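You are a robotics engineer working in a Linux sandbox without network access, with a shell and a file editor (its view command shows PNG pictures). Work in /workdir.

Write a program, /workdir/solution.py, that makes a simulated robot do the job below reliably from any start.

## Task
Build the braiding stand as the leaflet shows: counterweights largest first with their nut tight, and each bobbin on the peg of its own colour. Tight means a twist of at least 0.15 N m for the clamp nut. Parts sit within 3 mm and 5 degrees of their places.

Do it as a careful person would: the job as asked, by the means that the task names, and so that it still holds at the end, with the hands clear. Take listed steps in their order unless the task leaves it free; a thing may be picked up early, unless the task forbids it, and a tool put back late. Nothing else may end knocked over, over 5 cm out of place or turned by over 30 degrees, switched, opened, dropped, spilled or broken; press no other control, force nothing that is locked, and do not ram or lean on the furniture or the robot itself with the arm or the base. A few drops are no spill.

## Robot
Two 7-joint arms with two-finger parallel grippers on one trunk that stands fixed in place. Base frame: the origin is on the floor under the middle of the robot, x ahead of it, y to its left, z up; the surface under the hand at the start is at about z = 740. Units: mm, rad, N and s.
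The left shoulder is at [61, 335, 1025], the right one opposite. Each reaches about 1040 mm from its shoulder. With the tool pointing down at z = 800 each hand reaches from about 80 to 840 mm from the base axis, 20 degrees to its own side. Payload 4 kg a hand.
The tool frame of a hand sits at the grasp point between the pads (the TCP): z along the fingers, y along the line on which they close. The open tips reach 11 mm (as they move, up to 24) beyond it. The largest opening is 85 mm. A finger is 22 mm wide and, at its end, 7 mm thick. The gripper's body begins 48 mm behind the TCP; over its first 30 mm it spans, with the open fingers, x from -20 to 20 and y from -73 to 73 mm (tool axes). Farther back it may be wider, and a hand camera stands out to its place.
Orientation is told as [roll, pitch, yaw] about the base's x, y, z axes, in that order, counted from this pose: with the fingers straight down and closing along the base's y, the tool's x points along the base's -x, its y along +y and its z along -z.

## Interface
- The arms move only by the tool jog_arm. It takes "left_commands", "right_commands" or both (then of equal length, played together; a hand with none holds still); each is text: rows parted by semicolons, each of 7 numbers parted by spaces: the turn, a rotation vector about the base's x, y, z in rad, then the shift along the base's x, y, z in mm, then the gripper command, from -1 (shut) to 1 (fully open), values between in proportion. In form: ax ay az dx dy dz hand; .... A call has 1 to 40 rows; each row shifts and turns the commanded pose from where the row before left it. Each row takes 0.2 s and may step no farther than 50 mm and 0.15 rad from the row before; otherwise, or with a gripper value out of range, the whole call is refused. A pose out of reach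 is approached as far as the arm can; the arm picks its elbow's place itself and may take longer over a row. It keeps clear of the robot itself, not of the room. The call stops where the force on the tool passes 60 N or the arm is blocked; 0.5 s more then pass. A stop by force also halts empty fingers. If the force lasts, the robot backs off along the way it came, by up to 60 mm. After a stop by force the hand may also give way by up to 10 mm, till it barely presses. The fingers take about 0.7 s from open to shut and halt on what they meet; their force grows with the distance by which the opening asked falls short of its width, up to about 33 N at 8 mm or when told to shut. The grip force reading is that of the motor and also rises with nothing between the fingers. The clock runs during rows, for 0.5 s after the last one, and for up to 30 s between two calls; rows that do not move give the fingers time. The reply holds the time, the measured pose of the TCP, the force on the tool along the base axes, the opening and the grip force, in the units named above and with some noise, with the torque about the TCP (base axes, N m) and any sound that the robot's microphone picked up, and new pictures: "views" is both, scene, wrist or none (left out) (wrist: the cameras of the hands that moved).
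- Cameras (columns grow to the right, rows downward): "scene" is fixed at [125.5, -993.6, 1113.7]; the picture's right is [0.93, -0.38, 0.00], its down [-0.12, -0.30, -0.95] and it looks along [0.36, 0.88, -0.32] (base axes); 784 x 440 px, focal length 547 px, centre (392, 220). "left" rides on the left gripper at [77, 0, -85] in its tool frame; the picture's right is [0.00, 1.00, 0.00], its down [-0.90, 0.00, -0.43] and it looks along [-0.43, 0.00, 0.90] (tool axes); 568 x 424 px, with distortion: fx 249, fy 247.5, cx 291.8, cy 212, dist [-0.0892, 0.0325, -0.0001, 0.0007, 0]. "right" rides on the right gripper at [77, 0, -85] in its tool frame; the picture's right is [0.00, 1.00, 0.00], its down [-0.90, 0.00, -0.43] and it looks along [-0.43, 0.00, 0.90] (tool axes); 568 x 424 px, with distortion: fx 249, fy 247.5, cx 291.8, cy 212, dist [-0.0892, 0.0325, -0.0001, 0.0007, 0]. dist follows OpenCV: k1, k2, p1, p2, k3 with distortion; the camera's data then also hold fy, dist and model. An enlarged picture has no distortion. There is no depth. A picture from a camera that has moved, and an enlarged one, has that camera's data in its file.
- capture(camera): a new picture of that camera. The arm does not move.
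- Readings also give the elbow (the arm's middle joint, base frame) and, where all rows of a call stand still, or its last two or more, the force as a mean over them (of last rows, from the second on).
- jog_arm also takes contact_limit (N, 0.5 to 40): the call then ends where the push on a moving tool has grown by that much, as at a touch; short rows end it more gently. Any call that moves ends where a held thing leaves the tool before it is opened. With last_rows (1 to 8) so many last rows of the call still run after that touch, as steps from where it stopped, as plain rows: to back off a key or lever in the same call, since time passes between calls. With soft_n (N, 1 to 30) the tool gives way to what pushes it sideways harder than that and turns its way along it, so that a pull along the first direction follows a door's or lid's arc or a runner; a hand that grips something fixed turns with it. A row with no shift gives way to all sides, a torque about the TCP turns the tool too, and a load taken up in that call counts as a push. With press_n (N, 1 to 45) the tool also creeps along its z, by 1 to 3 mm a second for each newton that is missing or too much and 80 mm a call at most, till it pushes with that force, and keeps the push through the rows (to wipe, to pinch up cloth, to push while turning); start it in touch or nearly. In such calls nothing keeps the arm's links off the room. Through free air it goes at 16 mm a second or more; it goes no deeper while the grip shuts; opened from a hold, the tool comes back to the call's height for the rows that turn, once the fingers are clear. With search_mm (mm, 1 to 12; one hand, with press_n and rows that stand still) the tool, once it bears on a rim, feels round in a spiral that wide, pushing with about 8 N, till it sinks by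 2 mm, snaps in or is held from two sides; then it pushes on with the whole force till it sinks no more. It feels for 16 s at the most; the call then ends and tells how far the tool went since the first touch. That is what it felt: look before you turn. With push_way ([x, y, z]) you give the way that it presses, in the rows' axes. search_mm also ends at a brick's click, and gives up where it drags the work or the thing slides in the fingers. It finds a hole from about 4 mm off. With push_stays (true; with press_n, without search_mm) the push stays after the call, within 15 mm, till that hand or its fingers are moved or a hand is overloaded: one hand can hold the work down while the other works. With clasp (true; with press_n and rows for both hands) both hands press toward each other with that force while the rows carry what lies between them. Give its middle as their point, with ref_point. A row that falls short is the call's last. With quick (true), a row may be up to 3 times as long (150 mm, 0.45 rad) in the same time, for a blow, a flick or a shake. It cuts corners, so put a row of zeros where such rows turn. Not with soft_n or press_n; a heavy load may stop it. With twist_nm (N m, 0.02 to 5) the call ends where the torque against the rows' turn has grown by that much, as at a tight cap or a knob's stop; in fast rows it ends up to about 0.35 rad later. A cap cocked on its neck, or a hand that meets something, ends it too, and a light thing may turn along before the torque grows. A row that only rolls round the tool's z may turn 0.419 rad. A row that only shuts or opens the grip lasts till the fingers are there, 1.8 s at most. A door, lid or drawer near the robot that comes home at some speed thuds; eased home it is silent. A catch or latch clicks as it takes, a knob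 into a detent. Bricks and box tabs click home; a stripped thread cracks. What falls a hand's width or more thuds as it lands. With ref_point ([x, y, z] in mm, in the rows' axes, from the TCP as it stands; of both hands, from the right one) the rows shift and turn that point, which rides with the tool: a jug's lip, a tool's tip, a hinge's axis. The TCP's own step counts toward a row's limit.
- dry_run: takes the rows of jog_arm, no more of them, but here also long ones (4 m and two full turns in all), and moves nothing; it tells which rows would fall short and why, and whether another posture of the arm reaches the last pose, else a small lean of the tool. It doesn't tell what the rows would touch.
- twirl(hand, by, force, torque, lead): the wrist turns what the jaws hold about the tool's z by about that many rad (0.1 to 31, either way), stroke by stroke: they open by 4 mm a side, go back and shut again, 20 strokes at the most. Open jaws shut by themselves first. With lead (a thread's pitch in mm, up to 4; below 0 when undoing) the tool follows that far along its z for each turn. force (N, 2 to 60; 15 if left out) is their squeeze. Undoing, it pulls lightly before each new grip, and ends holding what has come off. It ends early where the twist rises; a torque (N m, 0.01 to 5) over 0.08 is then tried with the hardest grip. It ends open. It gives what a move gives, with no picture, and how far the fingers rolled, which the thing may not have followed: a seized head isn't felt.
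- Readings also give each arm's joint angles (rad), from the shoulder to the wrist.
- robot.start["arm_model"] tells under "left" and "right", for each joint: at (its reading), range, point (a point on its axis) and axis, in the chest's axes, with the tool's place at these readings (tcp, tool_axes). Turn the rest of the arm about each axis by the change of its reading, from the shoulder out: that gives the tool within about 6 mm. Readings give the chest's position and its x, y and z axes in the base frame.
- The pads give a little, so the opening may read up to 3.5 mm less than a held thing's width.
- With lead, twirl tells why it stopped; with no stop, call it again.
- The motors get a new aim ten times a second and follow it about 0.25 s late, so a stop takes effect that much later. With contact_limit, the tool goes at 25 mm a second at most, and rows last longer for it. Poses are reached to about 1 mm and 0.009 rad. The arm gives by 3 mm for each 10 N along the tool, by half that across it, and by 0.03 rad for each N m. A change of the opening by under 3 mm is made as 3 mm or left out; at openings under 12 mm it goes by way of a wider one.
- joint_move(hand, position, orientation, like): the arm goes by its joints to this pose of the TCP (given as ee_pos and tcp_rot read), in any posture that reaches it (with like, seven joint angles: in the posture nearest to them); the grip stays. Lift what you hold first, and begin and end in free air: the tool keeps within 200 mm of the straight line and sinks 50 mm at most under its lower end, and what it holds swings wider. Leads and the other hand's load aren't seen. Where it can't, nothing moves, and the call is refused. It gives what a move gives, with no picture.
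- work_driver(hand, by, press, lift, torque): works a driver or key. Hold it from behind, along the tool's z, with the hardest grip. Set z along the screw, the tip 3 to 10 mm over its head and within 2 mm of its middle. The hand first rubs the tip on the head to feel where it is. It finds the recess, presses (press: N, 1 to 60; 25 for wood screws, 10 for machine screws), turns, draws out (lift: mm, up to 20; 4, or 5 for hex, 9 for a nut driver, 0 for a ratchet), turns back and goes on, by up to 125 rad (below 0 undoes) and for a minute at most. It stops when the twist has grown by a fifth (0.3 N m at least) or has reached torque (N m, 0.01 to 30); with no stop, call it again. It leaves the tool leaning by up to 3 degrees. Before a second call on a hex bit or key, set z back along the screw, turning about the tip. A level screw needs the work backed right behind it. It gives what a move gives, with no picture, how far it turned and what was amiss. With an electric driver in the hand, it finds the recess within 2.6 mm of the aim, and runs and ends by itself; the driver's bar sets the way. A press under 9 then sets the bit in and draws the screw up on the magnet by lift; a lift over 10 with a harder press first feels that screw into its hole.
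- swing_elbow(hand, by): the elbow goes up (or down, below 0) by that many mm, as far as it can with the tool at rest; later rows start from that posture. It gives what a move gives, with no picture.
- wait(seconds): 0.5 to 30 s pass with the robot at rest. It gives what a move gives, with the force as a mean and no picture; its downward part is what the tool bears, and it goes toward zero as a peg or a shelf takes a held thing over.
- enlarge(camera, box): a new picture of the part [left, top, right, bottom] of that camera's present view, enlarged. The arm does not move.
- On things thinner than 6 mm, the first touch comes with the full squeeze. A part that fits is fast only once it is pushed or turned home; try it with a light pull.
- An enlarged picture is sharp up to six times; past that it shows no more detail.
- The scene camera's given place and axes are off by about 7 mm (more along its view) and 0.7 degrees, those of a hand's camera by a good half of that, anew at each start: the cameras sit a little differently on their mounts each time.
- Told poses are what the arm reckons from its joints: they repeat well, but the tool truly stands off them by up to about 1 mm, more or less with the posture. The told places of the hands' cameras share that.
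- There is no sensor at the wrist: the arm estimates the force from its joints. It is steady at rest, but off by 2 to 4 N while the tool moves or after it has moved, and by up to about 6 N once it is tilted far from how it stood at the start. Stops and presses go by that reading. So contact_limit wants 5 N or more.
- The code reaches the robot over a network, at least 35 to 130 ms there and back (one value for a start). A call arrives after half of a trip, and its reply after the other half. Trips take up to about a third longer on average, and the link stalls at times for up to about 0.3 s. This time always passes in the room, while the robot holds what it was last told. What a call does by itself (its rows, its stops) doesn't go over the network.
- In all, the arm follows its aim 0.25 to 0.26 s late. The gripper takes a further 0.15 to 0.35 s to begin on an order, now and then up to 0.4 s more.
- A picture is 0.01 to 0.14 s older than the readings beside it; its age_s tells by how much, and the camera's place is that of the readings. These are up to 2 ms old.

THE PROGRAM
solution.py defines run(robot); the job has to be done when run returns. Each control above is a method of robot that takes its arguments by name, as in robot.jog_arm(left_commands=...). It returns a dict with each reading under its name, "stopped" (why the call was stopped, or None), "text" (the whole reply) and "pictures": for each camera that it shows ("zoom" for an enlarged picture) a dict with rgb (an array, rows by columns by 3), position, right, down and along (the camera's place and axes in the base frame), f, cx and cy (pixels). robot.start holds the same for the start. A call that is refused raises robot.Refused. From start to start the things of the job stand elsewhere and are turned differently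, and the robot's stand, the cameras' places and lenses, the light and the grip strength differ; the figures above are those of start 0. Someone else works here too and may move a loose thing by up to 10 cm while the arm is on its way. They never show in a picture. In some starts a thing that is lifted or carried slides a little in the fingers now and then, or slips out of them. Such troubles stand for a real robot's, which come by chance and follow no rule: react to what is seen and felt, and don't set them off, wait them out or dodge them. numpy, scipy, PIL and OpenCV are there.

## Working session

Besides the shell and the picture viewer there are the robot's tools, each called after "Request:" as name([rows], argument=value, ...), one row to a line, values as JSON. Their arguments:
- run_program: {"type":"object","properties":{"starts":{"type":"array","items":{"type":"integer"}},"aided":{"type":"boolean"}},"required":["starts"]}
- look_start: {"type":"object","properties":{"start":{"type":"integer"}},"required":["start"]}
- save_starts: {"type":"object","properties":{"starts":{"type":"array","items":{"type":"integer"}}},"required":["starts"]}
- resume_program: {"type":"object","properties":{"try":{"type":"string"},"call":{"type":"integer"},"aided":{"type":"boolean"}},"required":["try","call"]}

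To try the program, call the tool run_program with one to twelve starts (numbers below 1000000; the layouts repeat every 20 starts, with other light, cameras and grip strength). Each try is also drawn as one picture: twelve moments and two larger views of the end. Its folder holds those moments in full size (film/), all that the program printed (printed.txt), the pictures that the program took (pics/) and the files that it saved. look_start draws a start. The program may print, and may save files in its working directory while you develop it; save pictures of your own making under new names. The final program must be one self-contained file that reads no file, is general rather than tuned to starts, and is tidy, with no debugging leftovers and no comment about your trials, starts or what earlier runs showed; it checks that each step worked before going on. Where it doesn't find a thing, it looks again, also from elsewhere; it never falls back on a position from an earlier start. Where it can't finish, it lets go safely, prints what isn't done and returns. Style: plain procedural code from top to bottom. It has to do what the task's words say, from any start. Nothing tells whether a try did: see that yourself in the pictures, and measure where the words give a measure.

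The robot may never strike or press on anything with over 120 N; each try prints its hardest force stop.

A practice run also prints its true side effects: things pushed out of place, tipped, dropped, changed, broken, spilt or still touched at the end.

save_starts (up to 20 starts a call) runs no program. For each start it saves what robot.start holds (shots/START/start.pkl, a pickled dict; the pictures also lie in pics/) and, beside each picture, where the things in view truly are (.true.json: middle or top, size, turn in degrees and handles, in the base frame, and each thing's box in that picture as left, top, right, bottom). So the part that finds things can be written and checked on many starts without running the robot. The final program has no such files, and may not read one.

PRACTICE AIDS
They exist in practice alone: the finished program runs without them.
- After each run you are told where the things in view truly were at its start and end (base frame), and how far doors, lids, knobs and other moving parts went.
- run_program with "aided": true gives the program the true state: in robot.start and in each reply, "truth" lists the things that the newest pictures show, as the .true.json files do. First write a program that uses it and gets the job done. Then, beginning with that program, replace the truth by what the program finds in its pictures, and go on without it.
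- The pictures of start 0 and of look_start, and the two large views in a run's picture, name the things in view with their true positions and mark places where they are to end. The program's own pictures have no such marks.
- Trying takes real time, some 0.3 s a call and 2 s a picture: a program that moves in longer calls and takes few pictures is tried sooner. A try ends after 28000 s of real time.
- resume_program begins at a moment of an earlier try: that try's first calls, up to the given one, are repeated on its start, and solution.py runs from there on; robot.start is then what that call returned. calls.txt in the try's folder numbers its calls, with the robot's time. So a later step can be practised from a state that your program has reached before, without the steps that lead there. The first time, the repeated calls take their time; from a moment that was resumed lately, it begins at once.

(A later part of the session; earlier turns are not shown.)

```bash
cd /workdir; ls; ls dev runs | head -120; wc -l dev/*.py
```

```text
dev
pics
runs
shots
solution.py
start0
tile.py
dev:
build.py
collect.py
dv.py
ed.py
hooks.py
lib.py
lib0.py
ol.py
p1_const.py
p2_vision.py
p3_world.py
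p4_motion.py
p5_skills.py
tcal.py
tdet.py
tplan.py

runs:
002_start0
003_start5
004_start0
005_start0
006_start0
006_start10
006_start16
006_start5
007_start20
007_start21
007_start22
007_start23
007_start24
007_start25
007_start26
007_start27
007_start28
007_start29
007_start30
007_start31
008_start0
009_start0
010_start0
011_start0
012_start0
013_start0
013_start1
013_start4
013_start5
014_start0
015_start0
015_start10
015_start4
015_start5
016_start5
017_start5
018_start41
018_start42
018_start43
018_start46
018_start47
018_start48
018_start49
018_start50
018_start51
018_start52
018_start53
018_start56
    14 dev/build.py
    50 dev/collect.py
    23 dev/dv.py
     9 dev/ed.py
    90 dev/hooks.py
  1443 dev/lib.py
    45 dev/lib0.py
    23 dev/ol.py
   165 dev/p1_const.py
   474 dev/p2_vision.py
   334 dev/p3_world.py
   215 dev/p4_motion.py
   253 dev/p5_skills.py
    18 dev/tcal.py
    36 dev/tdet.py
    24 dev/tplan.py
  3216 total
```

```bash
cd /workdir; cat dev/p1_const.py dev/p2_vision.py
```

```text
"""Builds the braiding stand: weights, nut, legs, rails, bobbins and top, in the leaflet's order."""
import itertools

import cv2
import numpy as np
from scipy.optimize import least_squares, linear_sum_assignment
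from scipy.spatial.transform import Rotation

# ---------------------------------------------------------------- measures (mm and degrees)
UP = np.array([0.0, 0.0, 1.0])
SIDE = {"left": 1, "right": -1}
OTHER = {"left": "right", "right": "left"}
TOOL_DOWN = np.diag([-1.0, 1.0, -1.0])
CAMERA_AT = np.array([77.0, 0.0, -84.5])
CAMERA_AXES = np.array([[0, 1, 0], [-0.9026, 0, -0.4305], [-0.4305, 0, 0.9026]]).T
WRIST_BACK = 309.5
UPPER_ARM, FOREARM = 420.8, 314.4
SHOULDER = {"left": np.array([61.0, 335.0, 1025.0]), "right": np.array([60.0, -335.0, 1025.0])}
HOME = {"left": np.array([490.0, 500.0, 1085.0, 200.0, 0.0]), "right": np.array([490.0, -500.0, 1085.0, 160.0, 0.0])}
SURVEY_SPOTS = [(440, 330, 0), (600, 330, 15), (420, 60, 5), (520, 520, 20), (600, 100, 20), (440, 500, -10)]
LOOK_HEIGHT, HOVER = 65.0, 14.0
TABLE = 740.0

BASE_RADIUS, BASE_HEIGHT = 125.0, 24.0
PEG_CIRCLE, PEG_HEIGHT, PATCH_RADIUS = 98.0, 26.0, 22.5
ROD_HEIGHT, SOCKET = 47.5, 12.0
LEG_PLACES = [(33.0, 42.0), (33.0, -42.0), (-33.0, 42.0), (-33.0, -42.0)]
TENON, LEG_SHOULDER, RACK_PITCH, RACK_HEIGHT = 14.0, 100.0, 54.0, 19.0
WEIGHTS = ["largest weight", "large weight", "small weight", "smallest weight"]
RADIUS = {"largest weight": 26.0, "large weight": 22.0, "small weight": 18.0, "smallest weight": 14.0,
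          "nut": 13.0, "leg": 10.0, "rail": 13.0, "bobbin": 18.0, "top": 80.0}
HEIGHT = {**dict.fromkeys(WEIGHTS, 9.0), "nut": 16.5, "leg": 180.0, "rail": 14.0, "bobbin": 38.0, "top": 22.0}

# Colours as log(red / green), log(blue / green) against the table top; the patches in their order round the base.
PATCHES = {"yellow": (0.11, -0.91), "purple": (0.32, 0.66), "green": (-0.55, -0.48), "pink": (0.39, 0.28),
           "blue": (-0.33, 0.60), "orange": (0.47, -0.48), "red": (0.89, 0.17), "teal": (-0.82, 0.08)}
THREADS = {"yellow": (0.16, -1.27), "purple": (0.43, 0.78), "green": (-0.70, -0.68), "pink": (0.49, 0.30),
           "blue": (-0.55, 0.70), "orange": (0.60, -0.95), "red": (1.22, 0.21), "teal": (-1.17, 0.04)}
FLANGE = (0.12, -0.15)
MATERIALS = ("table", "wood", "brass", "walnut", "slate", "black")
GRID = 2.0
BOBBIN_ORDER = ["purple", "yellow", "teal", "red", "orange", "blue", "pink", "green"]

LEAFLET_LEAN, LEAFLET_HALF_WIDTH, LEAFLET_LENGTH = 62.0, 210.0, 297.0
LEAFLET_DRAWINGS = [(100, 28, 20), (-101, 38, 27), (151, 110, 13), (50, 110, 13), (-50, 110, 13), (-151, 110, 13),
                    (151, 211, 22), (50, 200, 13), (-50, 192, 12), (-151, 197, 12)]
LEAFLET_BLANKS = [(185, 35, 15), (152, 35, 10), (48, 35, 10), (0, 30, 15), (-48, 30, 10), (-152, 38, 10),
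                  (-188, 38, 15), (100, 112, 10), (0, 112, 10), (-100, 112, 10), (195, 112, 7), (-195, 112, 7),
                  (100, 72, 0), (-101, 80, 0), (92, 225, 6), (-108, 228, 8), (-130, 278, 10)]

# What is known at present: the arms, the things on the table and the parts that are built in.
ARM = {}
WORLD = {}


class Trouble(Exception):
    """A step did not work; the text says what was seen or felt."""


# ---------------------------------------------------------------- geometry
def turn_z(degrees):
    c, s = np.cos(np.radians(degrees)), np.sin(np.radians(degrees))
    return np.array([[c, -s, 0], [s, c, 0], [0, 0, 1]])


def turn_y(degrees):
    c, s = np.cos(np.radians(degrees)), np.sin(np.radians(degrees))
    return np.array([[c, 0, s], [0, 1, 0], [-s, 0, c]])


def tool_axes(yaw, tilt):
    """The tool pointing down, tilted about its closing line, then turned about the vertical."""
    return turn_z(yaw) @ turn_y(tilt) @ TOOL_DOWN


def wrap(degrees, period=360.0):
    return (degrees + period / 2) % period - period / 2


def bearing(vector):
    return np.degrees(np.arctan2(vector[1], vector[0]))


def heading(degrees):
    return turn_z(degrees)[:, 0]


def apart(a, b):
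    return float(np.hypot(a[0] - b[0], a[1] - b[1]))


def ramp(values, zero, one):
    return np.clip((values - zero) / (one - zero), 0, 1)


def circle(centre, radius, count, first=0.0, last=360.0):
    """Points and tangents of a level circle or arc, counter-clockwise from above."""
    a = np.radians(first + (last - first) * (np.arange(count) + 0.5) / count)
    points = np.asarray(centre, float) + radius * np.c_[np.cos(a), np.sin(a), 0 * a]
    return points, np.c_[-np.sin(a), np.cos(a), 0 * a]


def segment(start, end, count):
    share = (np.arange(count)[:, None] + 0.5) / count
    way = np.asarray(end, float) - start
    return start + share * way, np.tile(way / np.linalg.norm(way), (count, 1))


def joined(outlines):
    return np.vstack([o[0] for o in outlines]), np.vstack([o[1] for o in outlines])


def on_base(x, y, z=0.0):
    """A place given in the base's own axes, from the middle of its upper face."""
    return WORLD["base"][:3] + turn_z(WORLD["base"][3]) @ np.array([x, y, z])


def peg_place(colour):
    return PEG_CIRCLE * heading(22.5 + 45 * list(PATCHES).index(colour))[:2]


def tip_reach(gap):
    """How far the finger tips reach beyond the TCP at this opening."""
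    return np.sqrt(57.5 ** 2 - (gap / 2 - 5.5) ** 2) - 33.0


def hand_blocks(gap):
    """The hand as blocks in the tool frame, each a pair of level rectangles (x0, x1, y0, y1, z)."""
    h, t = gap / 2, tip_reach(gap)
    finger = [((-11, 11, h, h + 7.5, t), (-11, 11, h, h + 7.5, t - 38)),
              ((-8, 8, h + 7, h + 12, t - 6), (-10, 10, h + 7, h + 16, t - 40)),
              ((-14, 14, h + 2, h + 31, t - 44), (-14, 14, 30, 68, -88)),
              ((-20, 20, h + 1, h + 15, t - 44), (-20, 20, 7, 20, -80))]
    mirrored = [tuple((x0, x1, -y1, -y0, z) for x0, x1, y0, y1, z in block) for block in finger]
    return finger + mirrored + [((-18, 18, -28, 28, -66), (-22, 22, -36, 36, -97))]


def block_points(block, spacing):
    near, far = np.array(block, float)
    points = []
    for share in np.linspace(0, 1, 2 + int(abs(far[4] - near[4]) / spacing)):
        x0, x1, y0, y1, z = near + share * (far - near)
        xs = np.linspace(x0, x1, 2 + int((x1 - x0) / spacing))
        ys = np.linspace(y0, y1, 2 + int((y1 - y0) / spacing))
        points += [(x, y, z) for x in xs for y in ys if x in (xs[0], xs[-1]) or y in (ys[0], ys[-1])]
    return np.array(points)


def hand_points(gap, spacing):
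    """Points on the outside of the fingers, the gripper's body, its camera and the wrist."""
    camera = ((36, 102, -14, 14, -82), (36, 102, -14, 14, -122))
    housing = ((30, 72, -46, 46, -147), (30, 72, -46, 46, -185))
    box = ((-55, -33, -15, 15, -83), (-55, -33, -15, 15, -124))
    rings = [circle(z * UP, 38 if z > -142 else 41, int(270 / spacing))[0] for z in np.arange(-97, -250, -spacing)]
    return np.vstack([block_points(block, spacing) for block in hand_blocks(gap) + [camera, housing, box]] + rings)


def part_points(kind):
    """Points on the outside of a part, from its foot."""
    levels = np.linspace(0, HEIGHT[kind], 2 + int(HEIGHT[kind] / 20))
    if kind == "rail":
        return np.array([(x, y, z) for x in np.linspace(-47, 47, 6) for y in (-13, 13) for z in levels])
    return np.vstack([circle(z * UP, RADIUS[kind], 8 + int(RADIUS[kind] / 3))[0] for z in levels])


# ---------------------------------------------------------------- pictures
def measured_tool(reply, hand):
    turned = Rotation.from_euler("xyz", reply[hand + "_tcp_rot"]).as_matrix()
    return np.array(reply[hand + "_ee_pos"], float), turned @ TOOL_DOWN


def mounted(view, mount):
    """The view with its camera at this offset (mm and mrad) from the nominal mount."""
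    position, axes = view["tool"]
    turned = Rotation.from_rotvec(np.asarray(mount[3:]) / 1000).as_matrix()
    return {**view, "origin": position + axes @ (CAMERA_AT + mount[:3]), "axes": axes @ turned @ CAMERA_AXES}


def project(view, points):
    local = (np.asarray(points, float) - view["origin"]) @ view["axes"]
    depth = np.maximum(local[..., 2], 1.0)
    x, y = np.clip(local[..., 0] / depth, -3, 3), np.clip(local[..., 1] / depth, -3, 3)
    k1, k2, p1, p2, k3 = view["dist"]
    r2 = x * x + y * y
    scale = 1 + r2 * (k1 + r2 * (k2 + r2 * k3))
    u = x * scale + 2 * p1 * x * y + p2 * (r2 + 2 * x * x)
    v = y * scale + p1 * (r2 + 2 * y * y) + 2 * p2 * x * y
    return np.stack([view["cx"] - 0.5 + view["f"] * u, view["cy"] - 0.5 + view["fy"] * v], -1)


def sample(image, pixels, how=cv2.INTER_LINEAR):
    pixels = np.asarray(pixels, np.float32)
    grid = pixels.reshape(-1, pixels.shape[-2], 2)
    return cv2.remap(image, grid[..., 0], grid[..., 1], how).reshape(pixels.shape[:-1] + image.shape[2:])


def hide(view, points, margin=2):
    """Marks the part of the picture that the hull of these points covers."""
    hull = cv2.convexHull(np.round(project(view, points)).clip(-5000, 5000).astype(np.int32))
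    cv2.fillConvexPoly(view["free"], hull, 0.0)
    cv2.polylines(view["free"], [hull], True, 0.0, 2 * margin + 1)


def make_view(reply, hand, picture):
    """A hand camera's picture with its geometry and the part of it that the fingers leave free."""
    view = {"hand": hand, "reply": reply, "tool": measured_tool(reply, hand), "f": picture["f"], "cx": picture["cx"],
            "fy": picture.get("fy", picture["f"]), "cy": picture["cy"], "dist": picture.get("dist", [0.0] * 5),
            "image": cv2.GaussianBlur(np.asarray(picture["rgb"], np.float32), (0, 0), 0.7)}
    view = mounted(view, ARM[hand]["mount"])
    view["free"] = np.zeros(view["image"].shape[:2], np.float32)
    view["free"][3:-3, 3:-3] = 1
    position, axes = view["tool"]
    for block in hand_blocks(reply[hand + "_finger_gap"]):
        hide(view, position + block_points(block, 25) @ axes.T, 3 if ARM[hand]["calibrated"] else 14)
    return view


def tint(view):
    """Per pixel: log red over green, log blue over green and log green, all against the table top."""
    if "tint" not in view:
        logs = np.log(view["image"] + 8)
        tints = np.dstack([logs[..., 0] - logs[..., 1], logs[..., 2] - logs[..., 1], logs[..., 1]])
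        seen = tints[::3, ::3][view["free"][::3, ::3] > 0]
        pale = seen[(abs(seen[:, 0] - 0.04) < 0.13) & (seen[:, 1] > -0.24) & (seen[:, 1] < 0) & (seen[:, 2] > 4.6)]
        arm = ARM[view["hand"]]
        if len(pale) > 0.12 * len(seen) or "white" not in arm:
            pale = pale if len(pale) > 50 else seen
            arm["white"] = np.median(pale[pale[:, 2] >= np.percentile(pale[:, 2], 45)], 0)
        view["tint"] = (tints - arm["white"]).astype(np.float32)
    return view["tint"]


def material(view, name):
    """How much each pixel looks like this material, from 0 to 1."""
    if name not in view:
        r, b, v = np.moveaxis(tint(view), 2, 0)
        if name == "table":
            share = ramp(abs(r), 0.10, 0.06) * ramp(b, -0.14, -0.08) * ramp(b, 0.07, 0.04) * ramp(v, -0.75, -0.55)
        elif name == "wood":
            share = (ramp(r, 0.03, 0.09) * ramp(r, 0.34, 0.27) * ramp(b, -0.05, -0.11) * ramp(b, -0.55, -0.42)
                     * ramp(v, -0.95, -0.7))
        elif name == "brass":
            glare = ramp(b, -0.05, -0.14) * ramp(r, 0.07, 0.03) * ramp(v, -0.1, 0.0)
            share = np.maximum(ramp(b + 0.3 * r, -0.24, -0.36) * ramp(r, 0.38, 0.3) * ramp(r, -0.2, -0.1), glare)
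        elif name == "walnut":
            share = (ramp(r, 0.07, 0.14) * ramp(r, 0.5, 0.4) * ramp(b, -0.32, -0.22) * ramp(b, 0.12, 0.04)
                     * ramp(v, -0.4, -0.55))
        elif name == "slate":
            share = ramp(r, 0.05, 0.0) * ramp(r, -0.25, -0.15) * ramp(b - r, 0.04, 0.09) * ramp(v, -0.2, -0.35)
        elif name == "black":
            share = ramp(v, -0.6, -0.85) * ramp(abs(r), 0.16, 0.1) * ramp(abs(b - 0.06), 0.26, 0.18)
        else:
            share = ramp(np.hypot(r - PATCHES[name][0], b - PATCHES[name][1]), 0.33, 0.2)
        view[name] = (share * view["free"]).astype(np.float32)
    return view[name]


def share_at(view, name, points):
    """The share of the material among those of the points that are in sight, and how many of them are."""
    pixels = project(view, points)
    seen = sample(view["free"], pixels).sum(-1)
    return sample(material(view, name), pixels).sum(-1) / np.maximum(seen, 1), seen / pixels.shape[-2]


def edges_near(view, outline, span):
    """Looks across an outline for the nearest strong edge: its pixels, the normals, and which are usable."""
    points, tangents = outline[:2]
    pixels = project(view, points)
    along = project(view, points + 0.05 * tangents) - pixels
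    along /= np.maximum(np.linalg.norm(along, axis=1), 1e-9)[:, None]
    normals = np.c_[-along[:, 1], along[:, 0]]
    steps = np.arange(-span - 1, span + 1.01, 0.5)
    lines = pixels[:, None] + steps[None, :, None] * normals[:, None]
    colours = sample(view["image"], lines, cv2.INTER_CUBIC)
    change = colours[:, 2:] - colours[:, :-2]
    slope = np.linalg.norm(change, axis=2)
    if len(outline) > 2:
        sense = outline[2]
        slope = np.where(sense.any(1)[:, None], np.einsum("nkc,nc->nk", change, sense), slope)
    before, here, after = slope[:, :-2], slope[:, 1:-1], slope[:, 2:]
    merit = here * ((here >= before) & (here >= after)) * (1 - 0.5 * (steps[2:-2] / span) ** 2)
    rows, best = np.arange(len(points)), merit.argmax(1)
    a, b, c = before[rows, best], here[rows, best], after[rows, best]
    found = pixels + (steps[best + 2] + 0.25 * (a - c) / np.minimum(a - 2 * b + c, -1e-3))[:, None] * normals
    in_sight = sample(view["free"], pixels) > 0.99
    return found, normals, in_sight & (merit[rows, best] > 4) & (sample(view["free"], found) > 0.99), in_sight


def fit_outline(views, outline, guess, spread, spans, placed=None):
    """Fits the numbers of outline(numbers, view) to the edges in the views, held loosely to the guess.

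    Returns the numbers, the share of the outline in sight that lies on an edge, and the share in sight."""
    guess, spread = np.array(guess, float), np.array(spread, float)
    placed = placed or (lambda numbers, view: view)
    numbers = guess.copy()

    def misses(trial):
        return np.concatenate([((project(placed(trial, view), outline(trial, view)[0]) - found) * normals).sum(1)[ok]
                               for view, (found, normals, ok, _) in zip(views, seen)])

    def costs(trial):
        scaled = misses(trial) / max(0.4, span / 5)
        return np.r_[np.sign(scaled) * np.sqrt(np.log1p(scaled ** 2)), 3 * (trial - guess) / spread]

    for span in spans:
        seen = [edges_near(placed(numbers, view), outline(numbers, view), span) for view in views]
        numbers = least_squares(costs, numbers, x_scale=np.minimum(spread, 1), max_nfev=25).x
    in_sight = np.concatenate([s[3] for s in seen])
    on_edge = (abs(misses(numbers)) < max(0.9, spans[-1] / 3)).sum()
    return numbers, on_edge / max(in_sight.sum(), 1), in_sight.mean()


# ---------------------------------------------------------------- finding things
< truncated lines 314-370 >
...le([*peg_place(colour), 0.3], PATCH_RADIUS, 36) for colour in colours]
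    points, tangents = joined(parts + [circle([*place, 0.0], 6.0, 16) for place in holes])
    axes = turn_z(pose[3])
    return pose[:3] + points @ axes.T, tangents @ axes.T


def find_base(views):
    """The base's pose from its ring of coloured patches, or None."""
    deck, spots = WORLD["table"] + BASE_HEIGHT, []
    for view in map(with_grid, views):
        for colour in PATCHES:
            score = plan_share(view, colour, BASE_HEIGHT, ring(0, 21), 0.8)
            spots += [(colour, place[:2]) for place, _ in peaks(view, score, 0.3, 40, 3)]
    best, best_count = None, 2
    for colour, place in spots:
        for yaw in np.arange(0, 360, 3.0):
            axes = turn_z(yaw)[:2, :2]
            middle = place - axes @ peg_place(colour)
            misses = [(c, apart(middle + axes @ peg_place(c), p)) for c, p in spots]
            count = sum(max([1 - miss / 30 for c, miss in misses if c == name and miss < 20], default=0)
                        for name in PATCHES)
            if count > best_count:
                best, best_count = np.array([*middle, deck, wrap(yaw)]), count
    return best


def leaflet_points(pose, places):
    """Places on the leaflet (across, up the sheet) for poses (x, y, yaw) of the middle of its lower edge."""
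    pose, places, lean = np.asarray(pose, float)[..., None, :], np.asarray(places, float), np.radians(LEAFLET_LEAN)
    back, across, yaw = places[:, 1] * np.cos(lean), places[:, 0], np.radians(pose[..., 2])
    x = pose[..., 0] + back * np.cos(yaw) - across * np.sin(yaw)
    y = pose[..., 1] + back * np.sin(yaw) + across * np.cos(yaw)
    return np.stack([x, y, np.broadcast_to(WORLD["table"] + 3 + places[:, 1] * np.sin(lean), x.shape)], -1)


def find_leaflet(views):
    """The leaflet's pose from the pattern of its drawings and blanks, or None."""
    def spots(discs):
        return [(u + r * du, v + r * dv) for u, v, r in discs for du, dv in ((1, 0), (-1, 0), (0, 1), (0, -1))]

    def scores(poses):
        sums = np.zeros((2, 2, len(poses)))
        for view in views:
            r, b, v = np.moveaxis(tint(view), 2, 0)
            paper = ramp(v, -0.6, -0.4) * ramp(abs(r), 0.1, 0.05) * ramp(b, -0.05, 0.0) * view["free"]
            ink = ramp(r, 0.04, 0.1) * ramp(v, -0.1, -0.3) * view["free"]
            for row, (image, discs) in enumerate(((ink, LEAFLET_DRAWINGS), (paper, LEAFLET_BLANKS))):
                pixels = project(view, leaflet_points(poses, spots(discs)))
                sums[row] += [sample(image.astype(np.float32), pixels).sum(1), sample(view["free"], pixels).sum(1)]
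        return np.prod(sums[:, 0] / (sums[:, 1] + 12), axis=0)

    pose, score = best_pose(scores, [WORLD["base"][0] + 230, WORLD["base"][1], 0],
                            [([130, 240, 36], [10, 15, 6]), ([12, 15, 6], [3, 3, 1.5])])
    return pose if score > 0.25 else None


def thread_votes(view, foot):
    """How much of each thread colour shows on the side of a bobbin that stands here."""
    toward = bearing(view["origin"] - foot)
    side = np.vstack([circle(foot + z * UP, 16.5, 9, toward - 50, toward + 50)[0] for z in range(7, 30, 3)])
    rays = view["origin"] - side
    at_flange = side + rays * ((foot[2] + 33 - side[:, 2]) / rays[:, 2])[:, None]
    side = side[np.linalg.norm(at_flange[:, :2] - foot[:2], axis=1) > 18.5]
    if len(side) == 0:
        return dict.fromkeys(THREADS, 0.0)
    pixels, pure = project(view, side), np.array(list(THREADS.values())) - FLANGE
    tints = sample(tint(view), pixels)[:, :2] - FLANGE
    strength = np.clip(tints @ pure.T / (pure ** 2).sum(1), 0, 1.1)
    misses = np.linalg.norm(tints[:, None] - strength[..., None] * pure, axis=2)
    votes = (misses == misses.min(1, keepdims=True)) * ramp(misses, 0.25, 0.1) * ramp(strength, 0.25, 0.9)
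    return dict(zip(THREADS, (votes * sample(view["free"], pixels)[:, None]).sum(0)))


def find_round_parts(view):
    found = []
    for kind in WEIGHTS:
        r, h = RADIUS[kind], HEIGHT[kind] - 2
        score = plan_share(view, "brass", h, ring(r - 7, r - 1)) * plan_share(view, "brass", h, ring(5, r))
        score *= (1 - plan_share(view, "brass", h, ring(r + 2, r + 6))) ** 2
        score *= ramp(plan_share(view, "table", h, ring(r + 5, r + 13)), 0.15, 0.6)
        found += [{"kind": kind, "at": at, "score": s} for at, s in peaks(view, score, 0.4, 40, 4)]
    h = HEIGHT["nut"] - 3
    score = plan_share(view, "black", h, ring(0, 11)) * (1 - plan_share(view, "black", h, ring(18, 26))) ** 2
    score *= ramp(plan_share(view, "table", h, ring(19, 28)), 0.3, 0.75)
    found += [{"kind": "nut", "at": at, "score": s} for at, s in peaks(view, score, 0.5, 40, 2)]
    h = HEIGHT["top"]
    score = plan_share(view, "wood", h, ring(26, 72)) * (1 - plan_share(view, "wood", h, ring(87, 100)))
    score *= (1 - 0.7 * plan_share(view, "wood", h, ring(0, 16))) * (1 - plan_share(view, "walnut", h, ring(26, 72)))
    found += [{"kind": "top", "at": at, "score": s} for at, s in peaks(view, score, 0.55, 100, 1)]
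    h = HEIGHT["bobbin"]
    light = sample(tint(view)[..., 2].copy(), plan_pixels(view, h))
    hole, face = [cv2.filter2D(light, -1, (k / k.sum()).astype(np.float32)) for k in (ring(0, 2.9), ring(7, 15))]
    score = plan_share(view, "wood", h, ring(7, 15), 0.9) * ramp(face - hole, 0.1, 0.7)
    score *= (1 - plan_share(view, "wood", h, ring(22, 30))) * ramp(plan_share(view, "table", h, ring(22, 34)), 0, 0.3)
    return found + [{"kind": "bobbin", "at": at, "score": s} for at, s in peaks(view, score, 0.4, 30)]


def patch(x_from, x_to, y_from, y_to, z, spacing):
    """Points that fill a level rectangle."""
    return np.array([(x, y, z) for x in np.linspace(x_from, x_to, 2 + int((x_to - x_from) / spacing))
                     for y in np.linspace(y_from, y_to, 2 + int((y_to - y_from) / spacing))])


def placed_at(poses, points):
    """Points given in a thing's own axes, for each of its poses (x, y, yaw) on the table."""
    poses = np.asarray(poses, float)[..., None, :]
    c, s = np.cos(np.radians(poses[..., 2])), np.sin(np.radians(poses[..., 2]))
    x, y = poses[..., 0] + c * points[:, 0] - s * points[:, 1], poses[..., 1] + s * points[:, 0] + c * points[:, 1]
    return np.stack([x, y, np.broadcast_to(WORLD["table"] + points[:, 2], x.shape)], -1)


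def best_pose(merit, guess, stages):
    """The pose with the highest merit on ever finer lattices round the guess, and that merit."""
    for reach, step in stages:
        axes = [centre + np.arange(-r, r + 0.01, s) for centre, r, s in zip(guess, reach, step)]
        poses = np.stack(np.meshgrid(*axes), -1).reshape(-1, len(guess))
        merits = merit(poses)
        guess = poses[merits.argmax()]
    return guess, float(merits.max())


def rail_merit(view, poses):
    def share(name, *rectangles):
        points = np.vstack([patch(*rectangle, 11, 9) for rectangle in rectangles])
        value, seen = share_at(view, name, placed_at(poses, points))
        return value * ramp(seen, 0.3, 0.7)

    sides = [share("table", (-40, 40, y, y + 5)) for y in (-26, 21)]
    ends = [share("table", (x, x + 5, -10, 10)) for x in (-59, 54)]
    body = share("walnut", (-20, 20, -10, 10), (-45, 45, -11, -10), (-45, 45, 10, 11))
    return body * np.sqrt(sides[0] * sides[1]) * (0.5 + 0.25 * (ends[0] + ends[1]))


def slot_points(slot):
    return np.array([(RACK_PITCH * (slot - 1.5), 0, z) for z in range(30, 185, 15)])


def rack_merit(view, poses):
    def share(name, points):
        value, seen = share_at(view, name, placed_at(poses, points))
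        return value * ramp(seen, 0.2, 0.6)

    rims = np.vstack([patch(-102, 102, y, y + 6, RACK_HEIGHT, 14) for y in (-22, 16)])
    sides = [share("table", patch(-100, 100, y, y + 4, 8, 20)) for y in (-44, 40)]
    legs = np.sort([share("wood", slot_points(slot)) for slot in range(4)], axis=0)
    count = max(1, sum(job["kind"] == "leg" for job in WORLD["jobs"]))
    return np.sqrt(share("slate", rims) * np.sqrt(sides[0] * sides[1])) * legs[-count:].mean(0)


def find_bars(view):
    found = []
    for kind, name, height, radius, merit, reach in (("rail", "walnut", 11, 11, rail_merit, 24),
                                                     ("rack", "slate", RACK_HEIGHT, 22, rack_merit, 84)):
        score = plan_share(view, name, height, ring(0, radius))
        score *= ramp(plan_share(view, "table", height, ring(2 * radius, 3 * radius)), 0.2, 0.55)
        for at, _ in peaks(view, score, 0.4, 2 * reach + 20, 6):
            starts = [[*(at + along * heading(yaw) + across * heading(yaw + 90))[:2], yaw] for yaw in range(0, 180, 6)
                      for along in np.linspace(-reach, reach, 15) for across in (-radius / 3, 0, radius / 3)]
            pose, s = best_pose(lambda poses: merit(view, poses), starts[merit(view, starts).argmax()],
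                                [([8, 8, 6], [2, 2, 2])])
            if s > 0.45:
                found.append({"kind": kind, "at": np.array([*pose[:2], WORLD["table"]]), "yaw": pose[2], "score": s})
    return found


def find_parts(view):
    """The loose parts that a wide picture shows on the table, best first."""
    view, found = with_grid(view), []
    for part in sorted(find_round_parts(view) + find_bars(view), key=lambda part: -part["score"]):
        if apart(part["at"], WORLD["base"]) > BASE_RADIUS + 5 and all(apart(part["at"], o["at"]) > 22 for o in found):
            found.append({"yaw": 0.0, "lean": 0.0, **part})
    for rack in [part for part in found if part["kind"] == "rack"][:1]:
        for slot in range(4):
            points = placed_at([*rack["at"][:2], rack["yaw"]], slot_points(slot))
            wood, seen = share_at(view, "wood", points)
            if wood > 0.55 and seen > 0.5:
                foot = np.array([*points[0, :2], WORLD["table"] + RACK_HEIGHT - TENON])
                found.append({"kind": "leg", "at": foot, "yaw": 0.0, "lean": 0.0, "score": rack["score"]})
    return found


# ---------------------------------------------------------------- measuring things closely
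def barrel(eye, radius, low, high, count):
    """The two sides of an upright cylinder as the eye sees them, and the near part of its lower rim."""
    toward, half = bearing(eye), np.degrees(np.arccos(min(radius / np.hypot(*eye[:2]), 0.98)))
    feet = [radius * heading(toward + side * half) for side in (-1, 1)]
    sides = [segment(foot + low * UP, foot + high * UP, count) for foot in feet]
    return sides + [circle(low * UP, radius, int(radius), toward - half, toward + half)]


def part_outline(kind, eye):
    """The edges of a part that an eye above it sees, all in the part's own axes."""
    r, h, away = RADIUS[kind], HEIGHT[kind], bearing(eye) + 180
    if kind == "leg":
        return joined([circle((h - 2) * UP, 7, 12, away - 90, away + 90), circle(h * UP, 5, 10, away + 90, away + 270),
                       circle(LEG_SHOULDER * UP, r, 14, away + 70, away + 290)]
                      + barrel(eye, 6.8, LEG_SHOULDER, h - 2, 16)[:2] + barrel(eye, 9.7, TENON, LEG_SHOULDER, 16))
    if kind == "rail":
        corners = np.array([(47, r, h), (-47, r, h), (-47, -r, h), (47, -r, h)])
        sides = [segment(corners[k - 1], corners[k], 24 if k % 2 else 8) for k in range(4)]
        return joined(sides + [circle([x, 0, h], 7.75, 20) for x in (-33, 33)])
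    if kind == "top":
        dots = [circle([*place, h + 0.4], 3.9, 18) for place in LEG_PLACES]
        return joined([circle(20.7 * UP, 77.8, 48), circle(15.2 * UP, 21.9, 30)] + dots)
    if kind == "bobbin":
        return joined([circle((h - 1.3) * UP, r, 40), circle(h * UP, 4.4, 20)] + barrel(eye, r, 1, 4, 1))
    if kind == "nut":
        a = np.radians(np.arange(0, 360, 5.0))
        rim = (11.9 + 0.6 * np.cos(12 * a))[:, None] * np.c_[np.cos(a), np.sin(a), 0 * a] + h * UP
        return joined([(rim, np.roll(rim, -1, 0) - np.roll(rim, 1, 0)), circle(h * UP, 3.1, 16)])
    return joined([circle(h * UP, r - 0.45, 48), circle(h * UP, 3.3, 16)] + barrel(eye, r - 0.2, 0.3, h, 1))


def edge_strength(view, points, tangents):
    """For each of many outlines, how strong the picture's edges along it are."""
    if "slopes" not in view:
        soft = cv2.GaussianBlur(view["image"], (0, 0), 0.8)
        view["slopes"] = [cv2.Sobel(soft, -1, *order, scale=1 / 8) for order in ((1, 0), (0, 1))]
    pixels = project(view, points)
    along = project(view, points + 0.05 * tangents) - pixels
    along /= np.maximum(np.linalg.norm(along, axis=-1, keepdims=True), 1e-9)
    slope = sample(view["slopes"][1], pixels) * along[..., :1] - sample(view["slopes"][0], pixels) * along[..., 1:]
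    free = sample(view["free"], pixels)
    return (np.tanh(np.linalg.norm(slope, axis=-1) / 12) * free).sum(-1) / (free.sum(-1) + 0.2 * free.shape[-1])


def fit_part(view, kind, foot, axes, stages, spread, pivot=0.0):
    """Where a part stands in a picture, near a guess: its foot, its axes and the share of its outline on edges.

    It is sought by a shift (mm) and a turn (degrees) about its point at the pivot's height; both count along the
    level axes of the hand: ahead, along the closing line, and up."""
    frame = turn_z(bearing(view["tool"][1][:, 1]) - 90)

    def pose(numbers):
        turned = Rotation.from_rotvec(np.radians(numbers[..., 3:]) @ frame.T).as_matrix() @ axes
        return foot + pivot * (axes[:, 2] - turned[..., 2]) + numbers[..., :3] @ frame.T, turned

    def outline(numbers, view):
        place, turned = pose(numbers)
        points, tangents = part_outline(kind, (view["origin"] - place) @ turned)
        return place + points @ turned.T, tangents @ turned.T

    def merit(trials):
        places, turns = pose(trials)
        points, tangents = [local @ turns.transpose(0, 2, 1) for local in part_outline(kind, (view["origin"] - foot) @ axes)]
        return edge_strength(view, places[:, None] + points, tangents) * (1 - 0.006 * np.linalg.norm(trials[:, :3], axis=1))

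    start = best_pose(merit, np.zeros(6), stages)[0]
    numbers, on_edge, in_sight = fit_outline([view], outline, start, spread, (3, 2, 2))
    return *pose(numbers), on_edge * ramp(in_sight, 0.1, 0.3)


def hide_part(view, kind, foot, axes):
    hide(view, foot + part_points(kind) @ axes.T)


def refit_base(view, held=None):
    """Takes the base's pose anew from a picture, if enough of its patches and holes show; tells whether it did."""
    view = {**view, "free": view["free"].copy()}
    for part in WORLD["built"]:
        hide_part(view, part["kind"], on_base(*part["seat"]), turn_z(WORLD["base"][3]))
    if held is not None:
        hide_part(view, *held)
    pose, on_edge, in_sight = fit_outline([view], lambda pose, _: base_outline(pose), WORLD["base"], [4, 4, 0.3, 2],
                                          (6, 4, 2.5))
    if on_edge > 0.6 and in_sight > 0.08:
        WORLD["base"] = pose
    return on_edge > 0.6 or in_sight <= 0.08
```

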